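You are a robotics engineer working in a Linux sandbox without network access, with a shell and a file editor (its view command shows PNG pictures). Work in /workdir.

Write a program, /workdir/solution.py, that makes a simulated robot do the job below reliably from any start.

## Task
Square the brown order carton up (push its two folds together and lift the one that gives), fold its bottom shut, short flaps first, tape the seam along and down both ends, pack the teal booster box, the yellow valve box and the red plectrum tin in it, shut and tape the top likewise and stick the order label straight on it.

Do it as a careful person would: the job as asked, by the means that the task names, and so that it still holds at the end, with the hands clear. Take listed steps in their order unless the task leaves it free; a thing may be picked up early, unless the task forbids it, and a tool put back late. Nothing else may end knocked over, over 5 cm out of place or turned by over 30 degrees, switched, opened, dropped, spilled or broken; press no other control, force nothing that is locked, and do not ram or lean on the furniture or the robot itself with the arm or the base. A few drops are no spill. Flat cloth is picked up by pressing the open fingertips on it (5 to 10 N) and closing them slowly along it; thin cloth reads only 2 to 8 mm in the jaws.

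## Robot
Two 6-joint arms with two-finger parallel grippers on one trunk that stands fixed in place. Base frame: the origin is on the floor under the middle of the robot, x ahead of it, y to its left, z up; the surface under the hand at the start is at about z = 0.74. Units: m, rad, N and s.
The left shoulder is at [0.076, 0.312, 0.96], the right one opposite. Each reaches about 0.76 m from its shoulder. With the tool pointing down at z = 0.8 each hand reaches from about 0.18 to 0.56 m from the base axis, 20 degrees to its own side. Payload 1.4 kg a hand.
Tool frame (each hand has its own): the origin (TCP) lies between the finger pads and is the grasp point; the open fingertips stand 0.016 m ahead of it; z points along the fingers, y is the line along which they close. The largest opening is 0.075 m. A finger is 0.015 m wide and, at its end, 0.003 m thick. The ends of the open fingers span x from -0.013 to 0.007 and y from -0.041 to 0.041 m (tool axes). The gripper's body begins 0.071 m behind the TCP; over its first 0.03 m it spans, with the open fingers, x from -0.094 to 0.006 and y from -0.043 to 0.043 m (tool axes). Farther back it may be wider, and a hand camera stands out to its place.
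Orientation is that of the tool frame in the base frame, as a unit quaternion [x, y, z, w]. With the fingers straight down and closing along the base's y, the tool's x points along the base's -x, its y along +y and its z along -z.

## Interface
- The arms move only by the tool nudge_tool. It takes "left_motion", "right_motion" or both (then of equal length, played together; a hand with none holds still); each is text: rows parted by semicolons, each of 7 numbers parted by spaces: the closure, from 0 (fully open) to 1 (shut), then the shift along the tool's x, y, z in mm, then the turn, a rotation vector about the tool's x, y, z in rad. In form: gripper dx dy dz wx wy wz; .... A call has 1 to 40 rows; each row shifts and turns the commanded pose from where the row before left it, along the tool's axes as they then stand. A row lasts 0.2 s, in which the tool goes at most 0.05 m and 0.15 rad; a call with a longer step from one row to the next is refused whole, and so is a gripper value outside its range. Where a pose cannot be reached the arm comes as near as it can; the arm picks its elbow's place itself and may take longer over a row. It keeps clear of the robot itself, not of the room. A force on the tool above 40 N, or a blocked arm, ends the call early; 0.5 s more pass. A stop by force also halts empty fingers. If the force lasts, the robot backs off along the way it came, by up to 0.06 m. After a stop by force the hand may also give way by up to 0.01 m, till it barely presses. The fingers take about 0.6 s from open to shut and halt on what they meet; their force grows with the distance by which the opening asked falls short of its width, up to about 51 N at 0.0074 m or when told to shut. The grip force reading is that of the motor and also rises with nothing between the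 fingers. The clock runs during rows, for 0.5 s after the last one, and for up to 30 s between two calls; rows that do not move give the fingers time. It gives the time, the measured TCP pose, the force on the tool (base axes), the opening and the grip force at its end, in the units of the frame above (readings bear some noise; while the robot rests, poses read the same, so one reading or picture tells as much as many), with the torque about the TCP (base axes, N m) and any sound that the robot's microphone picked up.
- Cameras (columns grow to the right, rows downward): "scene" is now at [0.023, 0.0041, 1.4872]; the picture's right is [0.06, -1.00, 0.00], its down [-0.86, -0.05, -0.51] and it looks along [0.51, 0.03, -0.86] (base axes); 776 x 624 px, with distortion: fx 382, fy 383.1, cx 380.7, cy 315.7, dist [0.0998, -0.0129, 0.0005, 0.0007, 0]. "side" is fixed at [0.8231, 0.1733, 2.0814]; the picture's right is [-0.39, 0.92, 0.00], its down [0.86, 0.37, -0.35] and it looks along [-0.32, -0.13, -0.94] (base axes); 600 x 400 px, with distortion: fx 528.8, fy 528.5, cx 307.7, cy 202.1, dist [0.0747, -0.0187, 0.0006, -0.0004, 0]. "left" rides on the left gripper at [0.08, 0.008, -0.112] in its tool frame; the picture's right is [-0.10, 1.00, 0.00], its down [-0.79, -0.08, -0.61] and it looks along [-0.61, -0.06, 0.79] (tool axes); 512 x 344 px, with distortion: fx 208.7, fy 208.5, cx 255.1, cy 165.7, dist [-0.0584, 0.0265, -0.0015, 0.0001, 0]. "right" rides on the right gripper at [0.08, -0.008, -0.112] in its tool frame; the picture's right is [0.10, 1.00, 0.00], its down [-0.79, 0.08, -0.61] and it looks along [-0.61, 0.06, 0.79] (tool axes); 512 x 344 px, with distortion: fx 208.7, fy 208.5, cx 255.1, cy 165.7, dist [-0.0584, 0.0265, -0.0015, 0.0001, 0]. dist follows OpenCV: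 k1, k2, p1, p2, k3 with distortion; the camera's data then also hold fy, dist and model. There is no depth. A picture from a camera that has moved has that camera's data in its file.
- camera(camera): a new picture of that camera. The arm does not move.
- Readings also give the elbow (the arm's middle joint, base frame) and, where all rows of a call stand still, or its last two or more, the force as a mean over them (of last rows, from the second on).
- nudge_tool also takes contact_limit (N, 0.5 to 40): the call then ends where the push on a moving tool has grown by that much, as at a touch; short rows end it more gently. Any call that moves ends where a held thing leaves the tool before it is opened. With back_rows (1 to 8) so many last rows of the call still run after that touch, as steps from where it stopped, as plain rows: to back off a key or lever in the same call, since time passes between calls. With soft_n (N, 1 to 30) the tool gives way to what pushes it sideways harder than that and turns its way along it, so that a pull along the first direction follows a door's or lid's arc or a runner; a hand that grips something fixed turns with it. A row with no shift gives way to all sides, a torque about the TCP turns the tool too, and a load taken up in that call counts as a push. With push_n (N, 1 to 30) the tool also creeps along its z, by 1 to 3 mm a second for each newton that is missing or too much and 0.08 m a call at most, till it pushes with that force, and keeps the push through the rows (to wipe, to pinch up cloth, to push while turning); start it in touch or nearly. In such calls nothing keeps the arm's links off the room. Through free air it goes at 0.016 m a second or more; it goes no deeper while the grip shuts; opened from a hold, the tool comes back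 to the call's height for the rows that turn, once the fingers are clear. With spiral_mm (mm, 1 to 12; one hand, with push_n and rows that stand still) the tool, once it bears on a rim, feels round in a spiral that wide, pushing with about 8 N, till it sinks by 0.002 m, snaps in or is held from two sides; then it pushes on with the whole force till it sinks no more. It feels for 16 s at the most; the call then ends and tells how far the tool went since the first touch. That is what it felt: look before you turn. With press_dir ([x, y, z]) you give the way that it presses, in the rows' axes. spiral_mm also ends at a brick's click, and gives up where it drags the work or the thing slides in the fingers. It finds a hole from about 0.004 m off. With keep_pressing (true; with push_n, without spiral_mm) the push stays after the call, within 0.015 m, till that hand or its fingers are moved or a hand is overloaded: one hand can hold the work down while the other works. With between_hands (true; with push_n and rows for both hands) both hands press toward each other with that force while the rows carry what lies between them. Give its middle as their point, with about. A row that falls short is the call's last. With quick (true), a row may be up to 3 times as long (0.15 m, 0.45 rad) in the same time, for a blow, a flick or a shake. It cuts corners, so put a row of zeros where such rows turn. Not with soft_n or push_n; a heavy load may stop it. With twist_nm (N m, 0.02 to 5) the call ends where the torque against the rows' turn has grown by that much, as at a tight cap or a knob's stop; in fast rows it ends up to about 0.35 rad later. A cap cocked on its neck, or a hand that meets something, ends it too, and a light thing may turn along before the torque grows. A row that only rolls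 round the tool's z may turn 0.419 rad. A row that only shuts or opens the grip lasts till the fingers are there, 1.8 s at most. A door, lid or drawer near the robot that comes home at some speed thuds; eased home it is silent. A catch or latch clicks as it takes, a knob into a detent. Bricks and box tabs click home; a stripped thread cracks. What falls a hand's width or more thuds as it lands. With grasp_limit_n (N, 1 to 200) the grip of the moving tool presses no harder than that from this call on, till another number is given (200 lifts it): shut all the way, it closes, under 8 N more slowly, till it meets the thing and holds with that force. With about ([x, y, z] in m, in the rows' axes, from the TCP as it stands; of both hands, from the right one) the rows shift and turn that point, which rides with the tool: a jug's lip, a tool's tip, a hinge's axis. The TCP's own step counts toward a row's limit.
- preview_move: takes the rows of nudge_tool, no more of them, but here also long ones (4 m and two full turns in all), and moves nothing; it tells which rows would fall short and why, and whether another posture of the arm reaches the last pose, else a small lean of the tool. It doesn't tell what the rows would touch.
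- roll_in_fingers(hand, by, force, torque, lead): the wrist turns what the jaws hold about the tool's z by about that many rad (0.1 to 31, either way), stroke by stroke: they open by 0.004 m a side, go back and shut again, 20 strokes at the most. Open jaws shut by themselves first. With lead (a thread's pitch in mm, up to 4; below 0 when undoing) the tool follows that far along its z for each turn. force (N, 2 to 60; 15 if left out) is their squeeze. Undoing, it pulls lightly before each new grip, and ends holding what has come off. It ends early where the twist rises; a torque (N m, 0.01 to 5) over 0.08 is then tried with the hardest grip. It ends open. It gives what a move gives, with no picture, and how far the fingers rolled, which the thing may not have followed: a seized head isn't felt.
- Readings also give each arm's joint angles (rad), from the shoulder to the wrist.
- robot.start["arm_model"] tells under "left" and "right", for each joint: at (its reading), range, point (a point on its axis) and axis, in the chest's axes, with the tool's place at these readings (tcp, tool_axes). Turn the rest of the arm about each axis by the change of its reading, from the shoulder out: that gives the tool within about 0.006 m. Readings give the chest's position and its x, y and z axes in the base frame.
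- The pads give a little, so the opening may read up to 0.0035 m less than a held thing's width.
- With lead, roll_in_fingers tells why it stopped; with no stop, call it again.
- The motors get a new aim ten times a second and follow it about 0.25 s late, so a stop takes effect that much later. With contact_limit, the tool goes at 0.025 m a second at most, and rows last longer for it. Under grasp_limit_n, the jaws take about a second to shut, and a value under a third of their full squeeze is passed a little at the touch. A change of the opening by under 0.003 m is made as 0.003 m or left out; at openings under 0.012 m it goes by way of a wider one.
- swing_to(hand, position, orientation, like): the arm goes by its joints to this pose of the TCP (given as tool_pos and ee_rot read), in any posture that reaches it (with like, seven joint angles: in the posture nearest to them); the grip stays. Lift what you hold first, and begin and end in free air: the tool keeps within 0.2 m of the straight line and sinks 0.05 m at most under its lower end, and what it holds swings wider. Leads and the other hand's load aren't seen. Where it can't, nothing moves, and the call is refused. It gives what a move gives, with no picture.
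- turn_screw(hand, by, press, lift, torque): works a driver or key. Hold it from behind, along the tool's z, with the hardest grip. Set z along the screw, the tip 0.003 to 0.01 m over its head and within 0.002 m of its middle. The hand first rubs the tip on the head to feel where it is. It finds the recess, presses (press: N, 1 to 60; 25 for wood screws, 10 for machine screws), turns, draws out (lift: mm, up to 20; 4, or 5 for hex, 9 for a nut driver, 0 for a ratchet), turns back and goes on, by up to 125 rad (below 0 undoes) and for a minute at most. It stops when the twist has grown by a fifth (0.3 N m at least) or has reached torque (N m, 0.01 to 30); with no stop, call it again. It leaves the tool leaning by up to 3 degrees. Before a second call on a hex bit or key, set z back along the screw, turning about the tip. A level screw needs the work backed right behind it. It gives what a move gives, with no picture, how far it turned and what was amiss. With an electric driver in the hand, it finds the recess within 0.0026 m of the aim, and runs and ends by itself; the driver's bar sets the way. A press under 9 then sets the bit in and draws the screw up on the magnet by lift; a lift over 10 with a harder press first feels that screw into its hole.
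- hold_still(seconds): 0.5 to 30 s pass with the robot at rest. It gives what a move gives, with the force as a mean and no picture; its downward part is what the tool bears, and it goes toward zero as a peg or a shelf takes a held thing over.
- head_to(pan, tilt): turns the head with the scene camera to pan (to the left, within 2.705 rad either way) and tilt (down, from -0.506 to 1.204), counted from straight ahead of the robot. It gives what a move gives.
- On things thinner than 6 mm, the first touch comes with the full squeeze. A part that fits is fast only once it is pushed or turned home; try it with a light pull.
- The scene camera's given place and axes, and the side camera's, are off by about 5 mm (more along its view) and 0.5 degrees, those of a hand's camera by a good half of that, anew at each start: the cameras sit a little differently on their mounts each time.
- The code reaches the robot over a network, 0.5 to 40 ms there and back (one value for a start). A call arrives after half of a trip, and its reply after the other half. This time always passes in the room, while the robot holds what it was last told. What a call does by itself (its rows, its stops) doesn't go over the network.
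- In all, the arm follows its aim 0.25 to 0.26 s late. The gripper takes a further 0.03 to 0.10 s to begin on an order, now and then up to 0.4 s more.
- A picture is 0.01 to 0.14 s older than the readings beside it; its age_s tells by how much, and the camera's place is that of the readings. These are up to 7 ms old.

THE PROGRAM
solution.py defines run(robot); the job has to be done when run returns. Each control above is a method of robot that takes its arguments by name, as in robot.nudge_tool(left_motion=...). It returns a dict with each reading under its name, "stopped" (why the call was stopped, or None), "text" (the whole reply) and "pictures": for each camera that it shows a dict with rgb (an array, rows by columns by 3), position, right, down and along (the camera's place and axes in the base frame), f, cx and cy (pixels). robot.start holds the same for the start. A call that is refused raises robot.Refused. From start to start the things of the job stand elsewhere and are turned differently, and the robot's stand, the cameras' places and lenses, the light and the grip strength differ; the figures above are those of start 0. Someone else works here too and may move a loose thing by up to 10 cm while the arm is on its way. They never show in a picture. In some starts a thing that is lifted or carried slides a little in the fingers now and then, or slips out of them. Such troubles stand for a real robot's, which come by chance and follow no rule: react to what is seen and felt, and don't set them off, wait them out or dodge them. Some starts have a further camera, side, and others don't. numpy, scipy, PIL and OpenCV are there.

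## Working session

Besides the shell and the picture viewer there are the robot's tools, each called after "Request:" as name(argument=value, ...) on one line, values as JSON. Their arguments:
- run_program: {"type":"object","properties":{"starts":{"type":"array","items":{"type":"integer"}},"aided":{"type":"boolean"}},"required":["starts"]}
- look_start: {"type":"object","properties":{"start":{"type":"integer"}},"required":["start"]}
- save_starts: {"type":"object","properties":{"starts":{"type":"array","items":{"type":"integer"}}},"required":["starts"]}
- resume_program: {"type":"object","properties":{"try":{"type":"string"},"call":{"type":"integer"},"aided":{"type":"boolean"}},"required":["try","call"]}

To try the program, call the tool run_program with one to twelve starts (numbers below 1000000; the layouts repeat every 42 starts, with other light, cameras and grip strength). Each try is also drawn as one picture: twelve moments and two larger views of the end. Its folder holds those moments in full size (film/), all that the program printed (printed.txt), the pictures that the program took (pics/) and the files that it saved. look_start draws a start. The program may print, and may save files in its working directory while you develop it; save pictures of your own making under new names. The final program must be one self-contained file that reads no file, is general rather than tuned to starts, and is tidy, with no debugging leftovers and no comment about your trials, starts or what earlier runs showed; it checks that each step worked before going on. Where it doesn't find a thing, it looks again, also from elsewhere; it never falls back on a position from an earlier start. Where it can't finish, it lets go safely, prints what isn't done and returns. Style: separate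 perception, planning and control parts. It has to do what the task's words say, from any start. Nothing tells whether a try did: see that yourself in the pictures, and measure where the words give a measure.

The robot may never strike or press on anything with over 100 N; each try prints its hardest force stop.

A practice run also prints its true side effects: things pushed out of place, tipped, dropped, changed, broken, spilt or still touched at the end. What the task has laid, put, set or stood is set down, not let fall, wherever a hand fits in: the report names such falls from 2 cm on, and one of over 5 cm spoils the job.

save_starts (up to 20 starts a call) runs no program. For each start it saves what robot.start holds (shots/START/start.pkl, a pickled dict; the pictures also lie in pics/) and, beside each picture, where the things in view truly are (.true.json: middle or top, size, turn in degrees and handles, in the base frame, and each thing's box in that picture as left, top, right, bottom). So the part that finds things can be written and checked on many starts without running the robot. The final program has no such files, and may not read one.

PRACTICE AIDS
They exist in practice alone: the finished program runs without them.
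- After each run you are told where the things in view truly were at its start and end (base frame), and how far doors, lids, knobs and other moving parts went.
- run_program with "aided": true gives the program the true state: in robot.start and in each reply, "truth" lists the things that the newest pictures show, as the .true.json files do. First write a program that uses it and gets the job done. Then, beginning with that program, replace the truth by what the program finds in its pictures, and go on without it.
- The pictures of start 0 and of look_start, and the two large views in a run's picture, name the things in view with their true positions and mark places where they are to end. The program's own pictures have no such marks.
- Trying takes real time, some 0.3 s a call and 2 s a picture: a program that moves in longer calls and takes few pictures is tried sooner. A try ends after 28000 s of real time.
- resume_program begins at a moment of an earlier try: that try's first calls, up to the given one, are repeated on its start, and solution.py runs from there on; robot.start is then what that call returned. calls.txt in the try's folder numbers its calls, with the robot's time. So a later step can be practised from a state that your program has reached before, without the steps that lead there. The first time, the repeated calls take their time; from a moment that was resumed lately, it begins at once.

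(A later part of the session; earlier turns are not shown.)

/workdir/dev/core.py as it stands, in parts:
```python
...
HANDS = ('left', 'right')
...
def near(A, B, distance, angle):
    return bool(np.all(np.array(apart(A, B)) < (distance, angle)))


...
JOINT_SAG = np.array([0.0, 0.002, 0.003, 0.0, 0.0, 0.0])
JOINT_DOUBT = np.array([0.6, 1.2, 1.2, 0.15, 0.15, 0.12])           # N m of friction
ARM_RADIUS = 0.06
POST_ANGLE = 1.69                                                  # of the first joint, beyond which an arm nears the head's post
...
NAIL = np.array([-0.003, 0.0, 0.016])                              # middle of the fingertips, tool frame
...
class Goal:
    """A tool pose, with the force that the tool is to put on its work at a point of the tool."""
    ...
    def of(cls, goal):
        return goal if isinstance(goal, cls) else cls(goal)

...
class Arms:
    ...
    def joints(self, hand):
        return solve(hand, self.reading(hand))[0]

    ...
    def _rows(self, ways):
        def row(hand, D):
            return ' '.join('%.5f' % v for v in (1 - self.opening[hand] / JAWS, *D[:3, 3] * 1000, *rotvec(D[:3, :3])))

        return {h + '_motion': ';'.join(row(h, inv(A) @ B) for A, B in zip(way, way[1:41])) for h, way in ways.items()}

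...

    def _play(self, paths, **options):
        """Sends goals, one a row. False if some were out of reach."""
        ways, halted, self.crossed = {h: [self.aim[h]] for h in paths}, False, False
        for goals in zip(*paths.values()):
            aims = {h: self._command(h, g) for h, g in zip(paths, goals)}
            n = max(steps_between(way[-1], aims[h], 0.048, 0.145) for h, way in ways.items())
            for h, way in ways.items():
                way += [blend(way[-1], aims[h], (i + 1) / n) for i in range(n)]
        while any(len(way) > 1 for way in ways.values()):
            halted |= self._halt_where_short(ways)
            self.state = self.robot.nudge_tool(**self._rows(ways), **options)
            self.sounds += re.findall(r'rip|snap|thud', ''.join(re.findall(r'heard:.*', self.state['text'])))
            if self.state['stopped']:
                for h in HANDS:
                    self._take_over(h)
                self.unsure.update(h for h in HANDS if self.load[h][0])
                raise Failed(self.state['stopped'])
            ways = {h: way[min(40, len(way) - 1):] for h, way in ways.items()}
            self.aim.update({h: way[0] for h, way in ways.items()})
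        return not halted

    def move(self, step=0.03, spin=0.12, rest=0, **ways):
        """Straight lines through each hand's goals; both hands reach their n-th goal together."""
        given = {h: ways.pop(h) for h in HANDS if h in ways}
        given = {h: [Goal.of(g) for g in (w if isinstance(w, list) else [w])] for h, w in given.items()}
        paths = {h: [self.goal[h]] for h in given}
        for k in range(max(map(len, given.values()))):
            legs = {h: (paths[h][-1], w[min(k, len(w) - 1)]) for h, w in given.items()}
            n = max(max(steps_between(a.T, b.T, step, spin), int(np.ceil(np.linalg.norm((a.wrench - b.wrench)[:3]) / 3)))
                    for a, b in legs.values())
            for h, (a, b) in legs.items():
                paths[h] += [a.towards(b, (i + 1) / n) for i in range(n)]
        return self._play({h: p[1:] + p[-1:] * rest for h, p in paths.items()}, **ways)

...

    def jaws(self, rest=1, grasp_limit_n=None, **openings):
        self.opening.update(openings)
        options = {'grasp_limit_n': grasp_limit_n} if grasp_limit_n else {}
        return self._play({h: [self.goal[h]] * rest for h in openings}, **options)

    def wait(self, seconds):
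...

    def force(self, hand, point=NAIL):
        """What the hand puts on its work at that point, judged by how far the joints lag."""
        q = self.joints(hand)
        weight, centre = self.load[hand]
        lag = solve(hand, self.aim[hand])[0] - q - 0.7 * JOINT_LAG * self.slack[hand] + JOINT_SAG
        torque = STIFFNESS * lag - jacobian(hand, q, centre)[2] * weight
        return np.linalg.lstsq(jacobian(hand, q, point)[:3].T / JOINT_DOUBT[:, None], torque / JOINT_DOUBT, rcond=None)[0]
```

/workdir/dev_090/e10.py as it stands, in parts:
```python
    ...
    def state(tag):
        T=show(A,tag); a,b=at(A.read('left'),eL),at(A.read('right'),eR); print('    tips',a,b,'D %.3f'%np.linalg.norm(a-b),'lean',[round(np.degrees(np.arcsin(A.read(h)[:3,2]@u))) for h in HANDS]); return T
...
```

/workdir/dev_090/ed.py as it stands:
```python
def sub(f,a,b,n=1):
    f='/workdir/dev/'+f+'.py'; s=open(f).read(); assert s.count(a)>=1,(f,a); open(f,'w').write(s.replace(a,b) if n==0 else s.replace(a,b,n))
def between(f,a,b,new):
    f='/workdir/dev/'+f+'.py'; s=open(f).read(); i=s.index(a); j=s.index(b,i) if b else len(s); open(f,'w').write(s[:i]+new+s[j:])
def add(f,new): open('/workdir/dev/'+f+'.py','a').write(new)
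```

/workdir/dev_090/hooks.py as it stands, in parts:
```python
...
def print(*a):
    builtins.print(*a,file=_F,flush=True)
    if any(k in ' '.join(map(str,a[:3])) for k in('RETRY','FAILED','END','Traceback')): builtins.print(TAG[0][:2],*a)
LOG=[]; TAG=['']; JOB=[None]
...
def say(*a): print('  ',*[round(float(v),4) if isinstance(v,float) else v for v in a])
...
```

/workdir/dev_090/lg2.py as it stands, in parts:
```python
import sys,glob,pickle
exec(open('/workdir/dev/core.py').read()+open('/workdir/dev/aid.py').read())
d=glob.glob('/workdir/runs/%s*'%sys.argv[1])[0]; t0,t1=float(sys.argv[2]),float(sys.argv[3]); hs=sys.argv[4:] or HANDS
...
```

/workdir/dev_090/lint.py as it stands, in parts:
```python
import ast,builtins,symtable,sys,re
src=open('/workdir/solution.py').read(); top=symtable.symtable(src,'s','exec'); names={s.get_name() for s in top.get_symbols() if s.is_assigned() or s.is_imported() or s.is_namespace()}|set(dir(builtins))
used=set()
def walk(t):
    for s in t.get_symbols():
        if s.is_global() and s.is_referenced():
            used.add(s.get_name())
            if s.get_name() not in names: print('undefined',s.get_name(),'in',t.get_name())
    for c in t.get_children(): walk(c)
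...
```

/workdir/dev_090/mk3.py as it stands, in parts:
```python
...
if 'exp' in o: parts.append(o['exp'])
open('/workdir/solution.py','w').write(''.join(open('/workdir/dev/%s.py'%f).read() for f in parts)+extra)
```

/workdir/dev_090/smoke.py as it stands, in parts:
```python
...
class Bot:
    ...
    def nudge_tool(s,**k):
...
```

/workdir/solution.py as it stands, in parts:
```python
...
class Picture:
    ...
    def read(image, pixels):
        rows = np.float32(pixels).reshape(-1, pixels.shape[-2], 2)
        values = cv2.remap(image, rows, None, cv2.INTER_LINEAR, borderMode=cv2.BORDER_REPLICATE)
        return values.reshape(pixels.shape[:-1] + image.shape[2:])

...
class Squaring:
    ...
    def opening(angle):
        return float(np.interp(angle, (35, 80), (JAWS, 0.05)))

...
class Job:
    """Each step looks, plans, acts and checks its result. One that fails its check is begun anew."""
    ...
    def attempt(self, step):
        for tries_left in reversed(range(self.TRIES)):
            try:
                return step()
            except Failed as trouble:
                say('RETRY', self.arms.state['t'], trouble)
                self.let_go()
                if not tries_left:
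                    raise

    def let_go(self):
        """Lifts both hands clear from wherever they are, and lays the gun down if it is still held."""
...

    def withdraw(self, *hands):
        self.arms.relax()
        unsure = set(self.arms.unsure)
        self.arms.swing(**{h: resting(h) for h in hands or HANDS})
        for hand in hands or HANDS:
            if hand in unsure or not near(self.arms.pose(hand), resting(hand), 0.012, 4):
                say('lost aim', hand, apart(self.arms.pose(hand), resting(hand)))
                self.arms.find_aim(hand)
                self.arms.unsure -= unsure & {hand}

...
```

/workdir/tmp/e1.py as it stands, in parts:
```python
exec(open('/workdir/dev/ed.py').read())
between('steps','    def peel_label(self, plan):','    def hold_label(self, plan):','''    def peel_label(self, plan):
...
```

```bash
cd /workdir; cat dev/plan.py; sed -n '1,/^class Squaring/p' dev/moves.py; sed -n '/^def standing_up/,/^class Labelling/p' dev/moves.py
```

```text
# ======================================================================================
# Planning: where the work is done
# ======================================================================================
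GUN_OUTLINE = np.array([[x, y, 0] for x in np.arange(-0.06, 0.09, 0.02) for y in (-0.012, 0.012)]
                       + [ROLL + ROLL_RADIUS * heading(deg) for deg in range(0, 360, 20)]
                       + [[x, -0.046, 0] for x in np.arange(0.12, 0.25, 0.02)] + [[0.23, 0.0, 0], [0.2, 0.01, 0]])
FEEDER_OUTLINE = np.array([[x, y, 0] for x in np.linspace(-0.057, 0.085, 8) for y in np.linspace(-0.06, 0.06, 7)])
SWEEP = np.hypot(END, FLANK)


class Room:
    """The free part of the table: how far ahead it begins, points round what stands on it, and where it ends on either side."""
    FURNITURE = TABLE + 0.17                                         # what stands beside the table may be this high

    def __init__(self, edge, clutter, left, right):
        self.edge, self.clutter, self.left, self.right = edge, clutter, left, right

    def plus(self, points):
        return Room(self.edge, np.vstack([self.clutter, points[:, :2]]), self.left, self.right)

    def gap_to_hand(self, balls):
        """From the furniture to a hand whose balls have their middles at these places."""
        left = outside((self.edge + 0.14, self.left, -self.FURNITURE) - balls * (1, 1, -1))
        right = outside((0, -self.right, -self.FURNITURE) - balls * (1, -1, -1))
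        return (np.minimum(left, right) - HAND_BALLS[:, 3]).min(axis=-1)

    def gap(self, frame, low=(0, 0), high=(0, 0)):
        """From a rectangle in this frame to the nearest thing; below zero where they overlap."""
        local = (self.clutter - frame[:2, 3]) @ frame[:2, :2]
        return outside(np.maximum(np.subtract(low, local), local - high)).min()

    def gap_to(self, points):
        return np.linalg.norm(self.clutter[:, None] - points[:, :2], axis=2).min()


def lack(*margins, wanted=0.025):
    """The cost of margins that are smaller than wanted."""
    return sum(np.maximum(0.0, 1 - margin / wanted) ** 2 for margin in margins)


def plan_work_spot(room):
    """Where the standing carton can be turned round, and taped by the right hand from its far end to its near one.
    At the end of that way the gun's handle has to pass the left arm, and the right arm the head's post."""
    def cost(C):
        (x, y), lane = C[:2, 3], Lane(C, BOTTOM_UP)
        first, turning, last = (lane.gun(*stage).T for stage in ((-0.15, 0.04, 3), (lane.WALL, 0, 52), (lane.WALL, -lane.tail, 54)))
        shoulder_to_elbow = chain('left', nearest_posture('left', lane.beside_the_tape(0).T))[1][1:3]
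        handle_gap = gap_to_line(at(turning @ inv(TAPING), GUN_BUTT), *shoulder_to_elbow) - ARM_RADIUS
        return (lack(room.gap(C) - SWEEP, room.gap(C, (END, -0.03), (END + 0.06, 0.03)), x - END + 0.02 - room.edge)
                + 2 * lack(leeway('right', first), wanted=0.25) + 2 * lack(handle_gap, wanted=0.055)
                + 2 * lack(POST_ANGLE - solve('right', last)[0][0], wanted=0.09)
                + ((x - 0.42) / 0.08) ** 2 + ((y + 0.02) / 0.15) ** 2 + ((yaw_of(C) + 30) / 20) ** 2)

    return min((flat_pose(x, y, deg) for x in np.arange(0.405, 0.486, 0.005) for y in np.arange(-0.12, 0.071, 0.01)
                for deg in range(-36, -21, 2)), key=cost)


def plan_blank_spot(room, blank):
    """Where the flat carton has room for a hand at either fold, and both are within easy reach."""
    def cost(C):
        x, y = C[:2, 3]
        on_the_way = room.gap(blend(blank, C, 0.5), (-LENGTH / 2, -0.125), (LENGTH / 2 + WIDTH, 0.125))
        return (lack(room.gap(C, (-0.125, -0.125), (0.27, 0.125)), room.gap(C, (0.26, -0.05), (0.31, 0.05)),
                     x - 0.07 - room.edge, wanted=0.02) + lack(on_the_way, wanted=0.01)
                + ((x - 0.43) / 0.06) ** 2 + ((y - 0.06) / 0.2) ** 2 + ((yaw_of(C) + 90) / 15) ** 2)

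    options = [flat_pose(x, y, deg) for x in np.arange(0.37, 0.491, 0.01) for y in np.arange(-0.12, 0.141, 0.01)
               for deg in range(-110, -69, 5)]
    best = min(options, key=cost)
    return blank if cost(blank) < cost(best) + 0.5 else best


def gun_grip(along, tilt, way):
    """The tool's pose in the gun's frame, holding its handle."""
    return pose([along, 0, 0], axes([sin(tilt), 0, -cos(tilt)], y=way * Y))


TAPING = gun_grip(0.035, 15, -1)
CARRYING = [gun_grip(0.03, tilt, way) for way in (1, -1) for tilt in (10, 0, -10, 20, 30)]


def grip_cost(room, grip, G):
    margin = min(leeway('right', shifted(G @ grip, up * Z)) for up in (0, 0.08))
    return 2 * lack(margin, wanted=0.2) + 4 * lack(room.gap_to_hand(balls_of(G @ grip)))


def plan_carrying(room, *places):
    """The grip in which the gun can be taken and laid at all these places."""
    return min(CARRYING, key=lambda grip: sum(grip_cost(room, grip, G) for G in places))


def plan_parking(room, home, spot):
    """Where the gun lies crosswise, so that the right hand can take it either way round, clear of the carton."""
    def cost(G):
        outline = at(G, GUN_OUTLINE)
        from_carton = np.linalg.norm(outline[:, :2] - spot[:2, 3], axis=1).min() - SWEEP - 0.03
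        return (lack(room.gap_to(outline), from_carton, at(G, ROLL)[0] - ROLL_RADIUS - room.edge) + grip_cost(room, TAPING, G)
                + min(grip_cost(room, grip, G) for grip in CARRYING[:3]) + (np.linalg.norm(at(G, ROLL) - at(home, ROLL)) / 0.15) ** 2)

    return min((pose(at(home, ROLL) + (dx, dy, 0) - turn(Z, deg) @ ROLL, turn(Z, deg)) for deg in range(35, 86, 5)
                for dx in np.arange(-0.16, 0.061, 0.02) for dy in np.arange(-0.04, 0.081, 0.01)), key=cost)


def plan_shift(room, C, spot):
    """How far the tube is to be slid to the right, so that it can lean over to the left and is then near the work spot."""
    for shift in np.arange(0, 0.1, 0.01):
        moved = C @ pose(shift * X)
        if room.gap(moved, (-0.165, -0.125), (-0.11, 0.125)) > 0 and moved[1, 3] < spot[1, 3] + 0.09:
            break
    return shift


def plan_crosswise(room, spot, leeway_at):
    """Where the carton can stand with a short flap towards either hand, and leaves the arms leeway for what they do there."""
    def cost(C):
        front = at(C, corners((-END, -FLANK, 0), (END, FLANK, 0)))[:, 0].min()
        return (lack(room.gap(C, (-END, -FLANK), (END, FLANK)), front + 0.015 - room.edge, wanted=0.03) + 2 * lack(leeway_at(C), wanted=0.2)
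                + (np.linalg.norm(C[:2, 3] - spot[:2, 3] + (0.02, 0)) / 0.08) ** 2 + ((yaw_of(C) + 92) / 25) ** 2)

    return min((flat_pose(x, y, deg) for x in np.arange(0.37, 0.471, 0.01) for y in np.arange(-0.1, 0.081, 0.01)
                for deg in range(-105, -85, 3)), key=cost)


def leeway_to_stand_up(C):
    return min(leeway('right', shifted(standing_up(C, shifted(C, 0.01 * X), 1, 0), up * Z)) for up in (0, 0.055))


def leeway_at_short_flaps(C):
    return min(reach(h, on_flap(C, BOTTOM_UP, out, 0, 0.055)[0], pointing(-direction(C, out), 50)) for h, out in ENDS.items())


# ======================================================================================
# Planning: how the hands are held
# ======================================================================================
def resting(hand):
    """Drawn back to the side, out of the head camera's view of the table."""
    out = heading(-40 * side(hand))
    return pose(shoulder(hand) + 0.22 * out + 0.06 * Z, pointing(out, 70))


SIGHTING = np.array([[0.2, 0.4, 1.7, 0.9, 1.3, 0.2], [0.3, 0.7, 1.7, 0.4, 0.6, 1.4], [0.6, 0.1, 2.4, -0.1, 1.7, 1.6],     # joint angles in
                     [0.9, 0.6, 1.1, 1.2, 1.8, 1.2], [1.0, 0.7, 1.6, 1.0, 2.5, -0.1], [0.5, 0.3, 1.8, 0.9, 1.2, -1.3]])   # which a hand sees the table


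def leaning(towards, lean):
    """The tool pointing down with its tip swung this way, along which the jaws close."""
    return axes(sin(lean) * towards - cos(lean) * Z, x=np.cross(towards, Z))


def direction(C, local):
    return C[:3, :3] @ np.asarray(local, float)


class Drag:
    """Slides the carton over the table under two fingertips."""

    def __init__(self, start, end, spots, pull, press):
        self.start, self.end, self.spots, self.pull, self.press = start, end, spots, pull, press
        line = unit(direction(blend(start, end, 0.5), (spots['right'] - spots['left']) * (1, 1, 0)))
        self.R = {h: eased(h, [at(start, p), at(end, p) + 0.04 * Z, at(start, p) + 0.04 * Z], leaning(line, -20 * side(h)))
                  for h, p in spots.items()}

    def goals(self, done, press=0.0, pull=0.0, up=0.0):
        before, now, after = (blend(self.start, self.end, done + d) for d in (-0.01, 0, 0.01))
        ways = {h: at(after, p) - at(before, p) for h, p in self.spots.items()}
        longest = max(map(np.linalg.norm, ways.values()))
        return {h: touch(at(now, p) + up * Z, self.R[h], pull * ways[h] / longest - press * Z) for h, p in self.spots.items()}

    def cost(self):
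        ends = [{h: goal.T for h, goal in self.goals(done, up=0.04).items()} for done in (0, 1)]
        return sum(lack(*(leeway(*item) for item in end.items()), wanted=0.07) + lack(gap_between_arms(**end), wanted=0.05) for end in ends)


def drag_blank(start, end):
    return Drag(start, end, {'left': np.array([-0.05, 0, 0.0105]), 'right': np.array([0.19, 0, 0.0135])}, 1.8, 5)


def drag_shut_carton(start, end):
    """By two corners of its top."""
    return min((Drag(start, end, {h: np.array([0.06 * way * side(h) - 0.01, -0.05 * side(h), UPRIGHT + BOARD / 2]) for h in HANDS}, 2.5, 7)
                for way in (1, -1)), key=Drag.cost)


class Squaring:
def standing_up(tube, end, done, lift, bend=25):
    """The right hand's pose while it tips the tube onto its far end, holding the upper flap at the near end."""
    floor = blend(tube, end, done)
    R = floor[:3, :3] @ turn(X, -90 * done)
    middle = floor[:3, 3] + (np.abs(R[2]) @ (END, HEIGHT / 2 + FLAP, FLANK) + lift) * Z
    hinge, flap = np.array([0.01, -HEIGHT / 2, FLANK - BOARD / 2]), -turn(X, 15 * done - 25)[:, 1]
    grip = pose(hinge + 0.05 * flap, turn(X, 15 * done - bend) @ axes(cos(58) * Y - sin(58) * X, y=-Z))
    return pose(middle, R) @ grip


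ENDS = {'left': -X, 'right': X}
FLANKS = {'left': Y, 'right': -Y}


def on_flap(C, level, out, angle, along, off=0.0):
    """A place on the outer face of the flap on this side, folded in by this angle, and that face's normal."""
    hinge = at(C, out * (END - BOARD / 2, FLANK - BOARD / 2, 0) + level * Z)
    out = direction(C, out)
    normal = sin(angle) * Z + cos(angle) * out
    return hinge + along * (cos(angle) * Z - sin(angle) * out) + (BOARD / 2 + off) * normal, normal


class ShortFlaps:
    """Both are pushed at once, slanting down, so that the table keeps the carton from sliding or shearing. If only one
    gives, that one braces the carton, and its hand can stand against the wall while the other flap is started."""

    def __init__(self, C, level):
        self.C, self.level = C, level

    def _press(self, hand, angle, force, off, along=None, steepness=50):
        along = along or np.interp(angle, (75, 125), (0.055, 0.045))
        place, normal = on_flap(self.C, self.level, ENDS[hand], angle, along, off)
        R = pointing(-direction(self.C, ENDS[hand]), np.interp(angle, (0, 100, 140), (steepness, 62, 72)))
        return touch(place, eased(hand, place, R, margin=0.15), -force * normal)

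    def one(self, hand, angle, force=0.0, off=0.0):
        other = other_hand(hand)
        return {hand: self._press(hand, angle, force, off, None, 36), other: self._press(other, 0, force * cos(angle), off, -0.017, 36)}

    def both(self, angle, force=0.0, off=0.0):
        return {h: self._press(h, angle, force, off) for h in HANDS}

    def clear(self):
        return {h: goal.shifted(0.05 * Z) for h, goal in self.both(0, off=0.04).items()}


class LongFlap:
    """One hand folds the long flap on its side, the other stands against the opposite side, just above its hinge if
    the flap there is still upright. Each pushes along the line from its wrist to its tip, in which the arm is stiffest.
    The packed boxes keep the near short flap from being creased deeply, so it springs up and would jam a long flap.
    Then the other hand holds it down: astride the opposite long flap while that is upright, else through that flap."""
    PUSHES = ((8, 5.5), (18, 6.5), (30, 7), (42, 7.5), (55, 8), (70, 8.5), (82, 9), (90, 11))     # degrees, N

    def __init__(self, C, level, hand, other_angle):
        self.C, self.level, self.hand, self.other = C, level, hand, other_hand(hand)
        self.stop = 0.015 if other_angle < 25 else -0.017
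        self.astride, self.through = level == UPRIGHT and other_angle < 25, level == UPRIGHT and other_angle >= 25
        self.openings = {hand: 0, self.other: 0.04 * self.astride}
        self.play = dict.fromkeys(HANDS, 0.0)

    @property
    def inward(self):
        return {h: -direction(self.C, out) for h, out in FLANKS.items()}

    def _straddle(self, force, off, up=0.0):
        inward, along = self.inward[self.other], self.C[:3, 0]
        place = at(self.C, (FLANK + min(off, 0.016) - self.play[self.other]) * FLANKS[self.other] + (-0.052, 0, self.level - 0.006 + up))
        R = axes(sin(13) * along + sin(4) * inward - Z, x=-along)
        return touch(place, eased(self.other, place, R, axis=R[:, 1]), force * inward - 1.5 * Z * (not up), NAIL - side(self.other) * 0.02 * Y)

    def _press(self, hand, angle, along, force, off, brace=0.0):
        if self.astride and hand == self.other:
            return self._straddle(force, off)
        place = on_flap(self.C, self.level, FLANKS[hand], angle, along, off)[0] + self.play[hand] * self.inward[hand]
        place -= 0.025 * self.astride * self.C[:3, 0]
        normal, facing = (on_flap(self.C, self.level, FLANKS[hand], a, 0)[1] for a in (0.92 * angle, np.clip(angle - 10, 15, 65)))
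        R = axes(sin(13) * self.C[:3, 0] - cos(13) * facing, x=-self.C[:3, 0])
        return touch(place, eased(hand, place, R, margin=0.15, axis=R[:, 1]), brace * self.inward[hand] - force * normal)

    def clear(self):
        goals = {h: self._press(h, 0, 0.08, 0, 0.055) for h in HANDS}
        return {**goals, self.other: self._straddle(0, 0.016, 0.115)} if self.astride else goals

    def walls(self, force=0.0, off=0.0):
        return {h: self._press(h, 0, -0.02, force, off) for h in HANDS}

    def goals(self, angle, force=0.0, off=0.0, shift=0.0, other_angle=90):
        flap = self._press(self.hand, angle, np.interp(angle, (0, 30, 90), (0.054, 0.058, 0.052)), force, off)
        brace = force * cos(0.92 * angle)
        other = (self._press(self.other, other_angle, 0.045, 9 * (not off), off, 0.6 * brace) if self.through
                 else self._press(self.other, 0, self.stop, brace, off))
        return {self.hand: flap.shifted(shift * self.inward[self.hand]), self.other: other}

    def way_in(self):
        return [self.walls(off=0.014), *[self.goals(0, off=0.014, other_angle=a) for a in (0, 35, 70)[:1 + 2 * self.through]], self.goals(0, 1)]

    def way_out(self, angle, shift):
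        return [self.goals(a, off=off, shift=shift, other_angle=b) for a, off, b in ((0.72 * angle, 0.005, 65), (0.39 * angle, 0.03, 35))]


def plan_turning(C, target, level):
    """The hand that carries the carton by one of its long flaps, and its way: all of it, or as much as a hand can reach."""
    def way(part, out, ahead, pitch):
        back = 0.025 * ahead * (pitch < 40)                          # keeps the hand's camera clear of the corner
        return [pose(on_flap(T, level, out, 0, 0.052, -BOARD / 2)[0] - back * T[:3, 0], pointing(ahead * T[:3, 0], pitch))
                for T in (blend(C, target, done) for done in np.linspace(0, part, 8))]

    def margin(option):
        hand, poses = option
        return min(0.1, *(leeway(hand, T) for T in [*poses, shifted(poses[0], 0.07 * Z), shifted(poses[-1], 0.07 * Z)]))

    for part in (1, 0.6, 0.3):
        best = max(((hand, way(part, out, ahead, pitch)) for ahead in (1, -1)
                    for pitch in ((45, 35, 60, 75) if level == BOTTOM_UP else (60, 45, 35, 75))
                    for hand in HANDS for out in (-Y, Y)), key=margin)
        if margin(best) > 0:
            return best
    raise Failed('the carton is out of reach')


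class Lane:
    """The tape's way over the carton: s runs along the seam towards the robot, z up from the carton's top."""
    WALL, TOP = END + ROLLER_RADIUS, ROLLER_RADIUS                   # of the roller's middle
    FLEX = 0.0011                                                    # m / N that the roller yields unread

    def __init__(self, C, level):
        self.travel, self.across = -C[:3, 0], -C[:3, 1]
        self.top, self.tail, self.grip = at(C, (level + BOARD / 2) * Z), TAILS[level], TAPING
        self.ahead = self.higher = 0.0                               # of the reading, from the roller itself
        self.drift = self.sag = 0.0                                  # of the arm, from where it is sent

    def place(self, s, z, aside=0.0):
        return self.top + s * self.travel + aside * self.across + z * Z

    def gun(self, s, z, lean, forward=0.0, up=0.0, aside=0.0):
        """The roller at this place, the gun standing on it and leaning towards the robot."""
        R = axes(self.across, x=-sin(lean) * self.travel - cos(lean) * Z)
        place = self.place(s + self.ahead, z + self.higher + self.sag * (z < -0.025), aside - self.drift)
        return Goal(pose(place - R @ ROLLER, R) @ self.grip, forward * self.travel + up * Z, at(inv(self.grip), ROLLER))

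    def roller(self, tool):
        """Its s, its z, and how far it is to the side."""
        place = at(tool @ inv(self.grip), ROLLER) - self.top
        return place @ self.travel - self.ahead, place[2] - self.higher, place @ self.across

    def over_both_flaps(self, z, press=0.0, aside=0.0):
        return touch(self.place(0.05, z, aside), pointing(-self.travel, 60), -press * Z)

    def beside_the_tape(self, z, press=0.0):
        R = eased('left', self.place(0, 0, -0.062), pointing(turn(Z, 40) @ self.across, 48), axis=Z)
        return touch(self.place(0, z, -0.062), R, -press * Z)


class Flip:
    """Turns the carton end over end: it is lifted between two fingertips beside its centre of gravity, swings round,
    and is drawn down over its lowest edge. The right hand rolls along, so that the friction at its tip helps.
    A stage tells how far the tips are towards the robot, their height, and that roll."""
    WHOLE = ((-0.032, 0.083, 0), (-0.005, 0.13, 25), (0.01, 0.16, 60), (-0.005, 0.198, 90), (-0.03, 0.198, 115),
             (-0.03, 0.172, 115), (0.0, 0.168, 115), (0.02, 0.153, 115), (0.04, 0.132, 115), (0.058, 0.105, 115))
    HALF = ((0.003, 0.108, 0), (0.02, 0.135, 25), (0.02, 0.165, 60), (-0.03, 0.165, 90),
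            (-0.03, 0.14, 90), (-0.01, 0.12, 90), (0.01, 0.098, 90))

    def __init__(self, C, quarters):
        self.C = C
        self.stages = np.array(self.HALF) * (quarters, 1, max(quarters, 0)) if quarters else np.array(self.WHOLE)
        self.middle = np.array([0.03 * quarters, 0.12, 0])
        self.inward = {h: -direction(C, out) for h, out in FLANKS.items()}
        self.play = dict.fromkeys(HANDS, 0.0)
        self.corner = {h: NAIL + np.clip(0.05 * self._axes(h, *self.stages[0])[:, 0] @ self.inward[h], -0.007, 0.007) * X for h in HANDS}

    def _axes(self, hand, s, z, roll):
        down, inward = 5 + roll if hand == 'right' else 22, self.inward[hand]
        R = axes(cos(14) * inward - sin(14) * Z, x=-cos(down) * self.C[:3, 0] - sin(down) * Z)
        return eased(hand, [self.place(hand, s, z, off) for off in (0, 0.02)], R, margin=0.15, axis=Z)

    def place(self, hand, s, z, off):
        return at(self.C, (FLANK + off - self.play[hand]) * FLANKS[hand] + (-s, 0, z))

    def clasp(self, s, z, roll, force=0.0, off=0.0):
        """A hand that stands at a slant meets the wall with the corner of its tip."""
        return {h: touch(self.place(h, s, z, off), self._axes(h, s, z, roll), force * (0.1 * Z + self.inward[h]), self.corner[h])
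                for h in HANDS}

    def walls(self, force=0.0, off=0.0):
        return self.clasp(*self.middle, force, off)

    def clear(self, s):
        places = {h: self.place(h, s, 0.2, 0.05) for h in HANDS}
        return {h: touch(p, eased(h, p, self._axes(h, s, 0.2, 0), margin=0.15, axis=Z)) for h, p in places.items()}


def tilted(along, tilt, lean):
    """The tool pointing down with its x along this line, its tip swung that way by tilt and to the left by lean."""
    return turn(along, lean) @ pointing(along, 90 - tilt)


def gap_to_carton(balls, C, height):
    """From a hand whose balls have their middles at these places."""
    return (outside(np.abs(at(inv(C), balls) - height / 2 * Z) - (END, FLANK, height / 2)) - HAND_BALLS[:, 3]).min(axis=-1)


def moving_cost(room, C, spot):
    gaps = [room.gap(blend(C, spot, f), (-END, -FLANK), (END, FLANK)) for f in (0.5, 1)]
    front, (distance, angle) = at(spot, corners((-END, -FLANK, 0), (END, FLANK, 0)))[:, 0].min(), apart(C, spot)
    return lack(*gaps, front + 0.04 - room.edge, wanted=0.02) + 0.6 * (distance > 0) + (distance / 0.12) ** 2 + (angle / 60) ** 2


class Packing:
    """The left hand takes an item across its width and sets it on the carton's floor. The hand is nearly as long as
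    the carton, so an item that goes to an end is held off its middle. A manner tells which way along the item the
    hand faces as it picks, its tilt and its lean."""
    PLACES = {'teal booster box': (-0.031, 1, 0),                    # where along the carton, in which row, the least tilt
              'yellow valve box': (-0.044, -1, 0),
              'red plectrum tin': (0.065, -1, 25)}

    def __init__(self, name, item, C, manner=(1, 0, 0)):
        self.item, self.C, self.manner, self.size = item, C, manner, ITEMS[name]
        self.place, self.row, least = self.PLACES[name]
        self.tilt = next((deg for deg in range(least, 45, 2) if leeway('left', self._tool(1, 1, 0.05, deg)) > 0.06), 45)
        self.off_middle = min(self._station(self.tilt) - self.place, self.size[0] / 2 - 0.009)
        self.shortfall = self._station(self.tilt) - self.off_middle - self.place

    @staticmethod
    def _station(tilt):
        """How far ahead the hand has to be for its camera to clear the near flap."""
        return 0.042 if tilt >= 25 else 0.08 * cos(tilt) + 0.112 * sin(tilt) - 0.083

    def picking(self, way, tilt, lean):
        along, height = way * self.item[:3, 0], self.size[2] / 2 + 0.016 - min(0.022, self.size[2] - 0.005)
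        return pose(self.item[:3, 3] + self.off_middle * along + height * Z, tilted(along, tilt, lean))

    @property
    def pick(self):
        return self.picking(*self.manner)

    @property
    def held(self):
        way, tilt, _ = self.manner
        return inv(self.picking(way, tilt, 0)) @ pose(self.item[:3, 3], axes(Z, x=way * self.item[:3, 0]))

    def _tool(self, ahead, aside, z, tilt):
        s = self._station(tilt) - (1 - ahead) * np.interp(tilt, (0, 10, 25), (-0.005, 0, 0.01))
        lateral = aside * self.row * (WIDTH / 2 - self.size[1] / 2 - 0.016)
        return pose(at(self.C, (s, lateral, z)), tilted(self.C[:3, 0], tilt, 12 * aside * self.row))

    def _holding(self, ahead, aside, z):
        """With the item's lowest corner at this height."""
        for tilt in range(self.tilt, 60):
            T = self._tool(ahead, aside, z, self.tilt)
            T = pose(T[:3, 3], self._tool(ahead, aside, z, tilt)[:3, :3])
            T = shifted(T, (T[2, 3] - at(T @ self.held, corners(-self.size / 2, self.size / 2))[:, 2].min()) * Z)
            if leeway('left', T) > 0.05:
                break
        return T

    def way_in(self):
        return [self._holding(*stage) for stage in ((0, 0, UPRIGHT + FLAP + 0.025), (0, 0, 0.14), (0, 0.3, 0.09), (1, 1, 0.06), (1, 1, FLOOR))]

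    def raised(self, height):
        """Above the tray."""
        place = self.pick[:3, 3] * (1, 1, 0) + height * Z
        return pose(place, eased('left', place, self.pick[:3, :3], ZERO))


def plan_packing(room, name, item, C, movable=True):
    """How to take the item, and where the carton has to stand to be out of that hand's way and within its reach."""
    manners = np.array(list(itertools.product((1, -1), range(-21, 46, 3), range(-21, 22, 3))))
    picks = list(itertools.starmap(Packing(name, item, C).picking, manners))
    balls = np.array([balls_of(T) for T in picks])
    margins = np.array([min(leeway('left', shifted(T, up * Z)) for up in (0, 0.06)) for T in picks])
    awkward = 5 * lack(margins, wanted=0.1) + lack(room.gap_to_hand(balls), wanted=0.01) + abs(manners[:, 2]) / 10
    spots = [flat_pose(x, y, deg) for x in np.arange(0.34, 0.49, 0.02) for y in np.arange(-0.13, 0.08, 0.01) for deg in range(-50, 1, 10)]
    best, least = None, np.inf
    for price, spot in sorted(((moving_cost(room, C, spot), spot) for spot in [C] + spots * movable), key=lambda pair: pair[0]):
        if price >= least:
            break
        plan = Packing(name, item, spot)
        costs = (price + awkward + ((plan.tilt - Packing.PLACES[name][2]) / 8) ** 2 + (plan.shortfall / 0.008) ** 2
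                 + ((manners[:, 1] - plan.tilt) / 12) ** 2 + 3 * lack(gap_to_carton(balls, spot, UPRIGHT + FLAP)))
        if costs.min() < least:
            best, least, plan.manner = plan, costs.min(), tuple(manners[costs.argmin()])
    say('packing', best.C[:2, 3], yaw_of(best.C), best.tilt, best.manner, least)
    return best


class Labelling:
```

```bash
cd /workdir; cat > tmp/e2.py <<'E'
exec(open('/workdir/dev/ed.py').read())
s=open('/workdir/dev/core.py').read()
i=s.index("\n    def force(self, hand, point=NAIL):"); body=s[i:]; s=s[:i]
d="JOINT_DOUBT = np.array([0.6, 1.2, 1.2, 0.15, 0.15, 0.12])           # N m of friction\n"; assert d in s; s=s.replace(d,'')
open('/workdir/dev/core.py','w').write(s)
import textwrap
h=open('/workdir/dev/hooks.py').read()
open('/workdir/dev/hooks.py','w').write('\n'+d+textwrap.dedent(body)+'\nArms.force=force\n'+h)
sub('core','''    def jaws(self, rest=1, grasp_limit_n=None, **openings):
        self.opening.update(openings)
        options = {'grasp_limit_n': grasp_limit_n} if grasp_limit_n else {}
        return self._play({h: [self.goal[h]] * rest for h in openings}, **options)
''','''    def jaws(self, rest=1, **openings):
        self.opening.update(openings)
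        return self._play({h: [self.goal[h]] * rest for h in openings})
''')
sub('core','def _play(self, paths, **options):','def _play(self, paths):')
sub('core','self.robot.nudge_tool(**self._rows(ways), **options)','self.robot.nudge_tool(**self._rows(ways))')
sub('core','''        given = {h: ways.pop(h) for h in HANDS if h in ways}
        given = {h: [Goal.of(g) for g in (w if isinstance(w, list) else [w])] for h, w in given.items()}
''','''        given = {h: [Goal.of(g) for g in (way if isinstance(way, list) else [way])] for h, way in ways.items()}
''')
sub('core',"for h, p in paths.items()}, **ways)","for h, p in paths.items()})")
sub('steps',"say('RETRY', self.arms.state['t'], trouble)","print('Setback at %.0f s: %s.' % (self.arms.state['t'], trouble))")
sub('hooks',"('RETRY','FAILED'","('Setback','FAILED'")
sub('steps','''    def withdraw(self, *hands):''','''    def give_up(self):
        self.let_go()
        if self.parking is not None and not near(self.gun, self.gun_home, 0.03, 15):
            with contextlib.suppress(Failed):
                self.attempt(self.put_gun_back)

    def withdraw(self, *hands):''')
E
python3 tmp/e2.py
cat > dev/head.py <<'E'
"""Sets up the order carton, packs it, tapes it shut and labels it.

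The parts, in this order: geometry, the arms, the things of the job, perception (Picture, the finders, Eyes),
planning (where the work is done and how the hands are held) and control (Job). Lengths are in m, forces in N, and
angles in degrees, except those of the joints.
"""
E
cat > dev/main.py <<'E'


def run(robot):
    job = Job(robot)
    steps = job.steps()
    for index, (_, step) in enumerate(steps):
        try:
            job.attempt(step)
        except Exception as trouble:                                 # whatever it is, the hands must end clear
            print('Stopped: %s. Not done: %s.' % (trouble, '; '.join(name for name, _ in steps[index:])))
            job.give_up()
            return
    print('The carton is packed, taped and labelled.')
E
cat > dev/fin.py <<'E'
import re,ast
src=''.join(open('/workdir/dev/%s.py'%f).read() for f in ('head','core','things','vision','eyes','plan','moves','steps','main'))
src=re.sub(r'(?m)^ +(say|peek|gpeek|fpeek|flpeek|ipeek|note)\(.*\n','',src)
ast.parse(src); open('/workdir/solution.py','w').write(src)
t=ast.parse(src)
for f in ast.walk(t):
    if isinstance(f,ast.FunctionDef):
        st={n.id for n in ast.walk(f) if isinstance(n,ast.Name) and isinstance(n.ctx,ast.Store)}|{a.arg for a in f.args.args}
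        ld={n.id for n in ast.walk(f) if isinstance(n,ast.Name) and isinstance(n.ctx,ast.Load)}
        if st-ld-{'_','self'}: print('unused in',f.name,st-ld-{'_','self'})
print(len(src.splitlines()),'lines; longest',max(map(len,src.splitlines())))
E
python3 dev/fin.py; python3 dev/lint.py; grep -n "contact_limit\|push_n\|soft_n\|grasp_limit" solution.py; cat dev/smoke.py | head -60 | cut -c1-200
```

```text
2396 lines; longest 151
unknown attrs set()
unused ['wrap'] []
"""runs the control code of solution.py against a follower robot, with made-up perception; checks only report"""
import sys,pickle,os,time
os.chdir('/workdir/tmp')
G={'__name__':'s'}; import re; src=open('/workdir/solution.py').read(); k=src.index('class Job'); exec(src[:k]+re.sub(r'raise Failed\((.*)\)',r'check(False, \1)',src[k:]),G); globals().update({k:v for
start=pickle.load(open('/workdir/shots/8/start.pkl','rb'))
pics={}
for l in pickle.load(open('/workdir/runs/083_start8/log.pkl','rb')):
    if 'shot' in l and l['cam'] not in pics: pics[l['cam']]=dict(l['shot'],rgb=cv2.imdecode(l['shot']['rgb'],1))
class Bot:
    class Refused(Exception): pass
    def __init__(s):
        s.start=start; s.T={h:pose(start[h+'_tool_pos'],Rotation.from_quat(start[h+'_ee_rot']).as_matrix()) for h in HANDS}; s.w=dict.fromkeys(HANDS,.075); s.t=0
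    def rep(s):
        r=dict(t=round(s.t,1),stopped=None,text='t: ',truth=[])
        for h in HANDS: r.update({h+'_tool_pos':s.T[h][:3,3],h+'_ee_rot':Rotation.from_matrix(s.T[h][:3,:3]).as_quat(),h+'_width':max(s.w[h],.02)})
        return r
    def nudge_tool(s,**k):
        for h in HANDS:
            rows=[list(map(float,r.split())) for r in k.get(h+'_motion','').split(';') if r]
            assert len(rows)<=40
            for r in rows:
                assert 0<=r[0]<=1 and np.linalg.norm(r[1:4])<=50 and np.linalg.norm(r[4:])<=.15
                s.T[h]=s.T[h]@pose(np.array(r[1:4])/1000,Rotation.from_rotvec(r[4:]).as_matrix()); s.w[h]=.075*(1-r[0])
            if rows: n=len(rows)
        s.t+=.5+.2*n; return s.rep()
    def preview_move(s,**k): return dict(text='')
    def hold_still(s,seconds): s.t+=seconds; return s.rep()
    def head_to(s,**k): return s.rep()
    def camera(s,camera): return dict(s.rep(),pictures=pics)
    def swing_to(s,hand,position,orientation): s.T[hand]=pose(position,Rotation.from_quat(orientation).as_matrix()); return s.rep()
seen=set()
def chk(c,m):
    if not c and sys._getframe(1).f_code.co_qualname.split('.')[0]!='Job': raise Failed(m)
    if not c and m not in seen: seen.add(m); print('check:',m)
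G['check']=chk
E=G['Eyes']; real={k:getattr(E,k) for k in vars(E)}; memo={}
def cached(name):
    def f(s,*a):
        key=(name,*[x for x in a if isinstance(x,str)])
        if key not in memo: memo[key]=real[name](s,*a)
        return memo[key]
    setattr(E,name,f)
for n in('gun','label','item','tube'): cached(n)
N=[0]
def carton(s,level,yaw):
    N[0]+=1; return flat_pose(.42+.05*(N[0]%3==0),-.02,yaw+20*(N[0]%3==0)),{'ends':dict(left=0,right=90*(level==UPRIGHT)),'flanks':dict(left=0,right=70*(N[0]%2))}
E.carton=carton; E.carton_stands=lambda s:False; E.misreading=lambda s,h,x:Misreading(h); E.overturning_carton=lambda s,y:(flat_pose(.42,-.02,-30),N[0]%2)
E.carton_has_moved=lambda s:False; E.gun_at_hand=E.label_at_hand=lambda s,e:e; E.held_gun=lambda s,e,*a:e; E.item_at_hand=lambda s,n,e:e; E.seam_is_taped=E.item_is_inside=E.label_is_gone=lambda *a:Tru
t=time.time(); G['run'](Bot()); print('done',round(time.time()-t))
if os.path.exists('detail.txt'): print(open('detail.txt').read()[-300:])
```

```bash
cd /workdir; sed -n 1,199p dev/vision.py | grep -n '#\|"""\|^def \|^class ' | cut -c1-170; sed -n '235,424p;480,503p' dev/vision.py | grep '#\|"""\|^def \|^class ' | cut -c1-170
```

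```text
3:# ======================================================================================
4:# Perception: fitting shapes to pictures
5:# ======================================================================================
6:class Shape:
7:    """Edges (pairs of points) and the parallelograms (a corner and two sides) that may hide them."""
37:def loop(points):
41:def panel(corner, u, v):
45:def block(size):
52:def ring(middle, radius, count=24):
56:def drum(middle, radius, height):
62:class Picture:
63:    """A camera's picture and the geometry that it was taken with. Its given pose is corrected for how it sits on its
64:    mount, and for where its carrier really is. It is blind behind each set of points in cover."""
79:        """Lightness, red over green, and green over blue, all as logarithms: shadows change only the first."""
85:        """For each of eight directions, from -1 to 1: how near each pixel is to a straight edge that runs that way."""
114:        """Places every few pixels along the visible edges: the number of each one's edge, and how far along that it is."""
123:        """For each such place its pixel and normal, and how clear an edge the picture has at each offset from it.
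124:        With a likeness, only edges count at which that changes too."""
143:        """How well the picture bears out the visible edges: summed over their length, and as a mean from 0 to 1.
144:        Edges that fall together count once."""
154:        """For places on the first shape's edges: how far off the other shapes' are, and the picture's edges there."""
165:        """How well the points of the patches, placed so, lie on their likenesses, as far as they are in view."""
171:        """For places on a shape's edges, shifted so: how near each is to an edge of the picture that runs the same way."""
179:        """The pose in which the points of each patch lie best on their likeness, and the outline on edges."""
def small_pose(x, y, z, *spin):
def along_lines(shape, index, part):
def level_grid(xs, ys, level):
def above(values, limit, softness):
    """From -1 well below the limit to 1 well above it."""
# ======================================================================================
# Perception: the shapes and colours of the things
# ======================================================================================
def hand_cover(tool, width):
    """The fingers and the body of a gripper."""
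def find_mount(picture):
    """How the head camera really sits, from the outline of the plate that the robot's arms stand on."""
def find_misreading(hand, sights, shape):
    """How an arm's readings are off and how its camera sits, from its pictures of a shape whose place is known.
    A sight is a picture and the tool's reading. Also tells how well the pictures agree then."""
def arm_cover(hand, tool, width):
def tube_shape(angle, upper=(0, 0, 0, 0), lower=True):
    """The carton standing round its middle. The upper flaps' angles: left and right end, left and right flank."""
def lying_tube(angle):
def standing_carton(level, flaps, angle=90):
    """Taped shut, it is a plain block."""
def card_likeness(picture):
    """Card is a little redder than the table's wood, in light and shade alike. Tape and deep shadow tell nothing."""
def fit_carton(picture, shape_of, T, angle, doubt):
    """The shape depends on the angle between the walls."""
def best_sighting(sightings):
def search_carton(picture, likeness, shape, yaws):
def find_tube(picture, yaws):
    """The carton flat or lying as a tube, with the angle that it is opened to."""
def find_carton(picture, level, yaws, stages=STAGES):
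    """The standing carton, with the angles of its upper flaps."""
def find_carton_on_end(picture, yaws):
    """Half turned over, with its taped bottom towards the robot (1) or away from it (-1)."""
def along_the_seam(level):
def taped_part(picture, C, places, contrast):
    """Of these places (along the carton, height) on its middle line. Tape is yellower than the card beside it."""
def tape_runs_down(picture, C, level):
    """The near end, which is mostly in the shade."""
def find_table_end(picture, edge, within):
    """Where the table ends on the right."""
def last_step(light):
    """The last row at which all the columns get much lighter."""
def find_clutter(picture, edge):
    """Points round whatever stands on the table and is less brown than it."""
```

```bash
cd /workdir; sed -i "s|^ast.parse(src); open|src=re.sub(r'def wrap.*\\\\n.*\\\\n\\\\n\\\\n','',src)\nast.parse(src); open|" dev/fin.py; python3 dev/fin.py; python3 dev/lint.py; rm -f tmp/detail.txt; sed -i "s/^t=time.time(); G\['run'\]/E.label_on=lambda s,C:np.eye(4)\nt=time.time(); G['run']/" dev/smoke.py; python3 dev/smoke.py | tail -14; cp solution.py tmp/final_091.py; rm -rf dev_091; cp -r dev dev_091
```

```text
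2392 lines; longest 151
unknown attrs set()
unused [] []
check: the carton did not stay square
check: a short flap did not stay folded
check: a long flap is stuck
check: a long flap did not stay folded
check: the tape gun is stuck
check: the tape tore
check: the carton did not swing right round
check: the carton could not be brought to its place
check: the hand missed the teal booster box
check: the hand missed the yellow valve box
check: the label was moved
check: the hand has caught the feeder
The carton is packed, taped and labelled.
done 60
```

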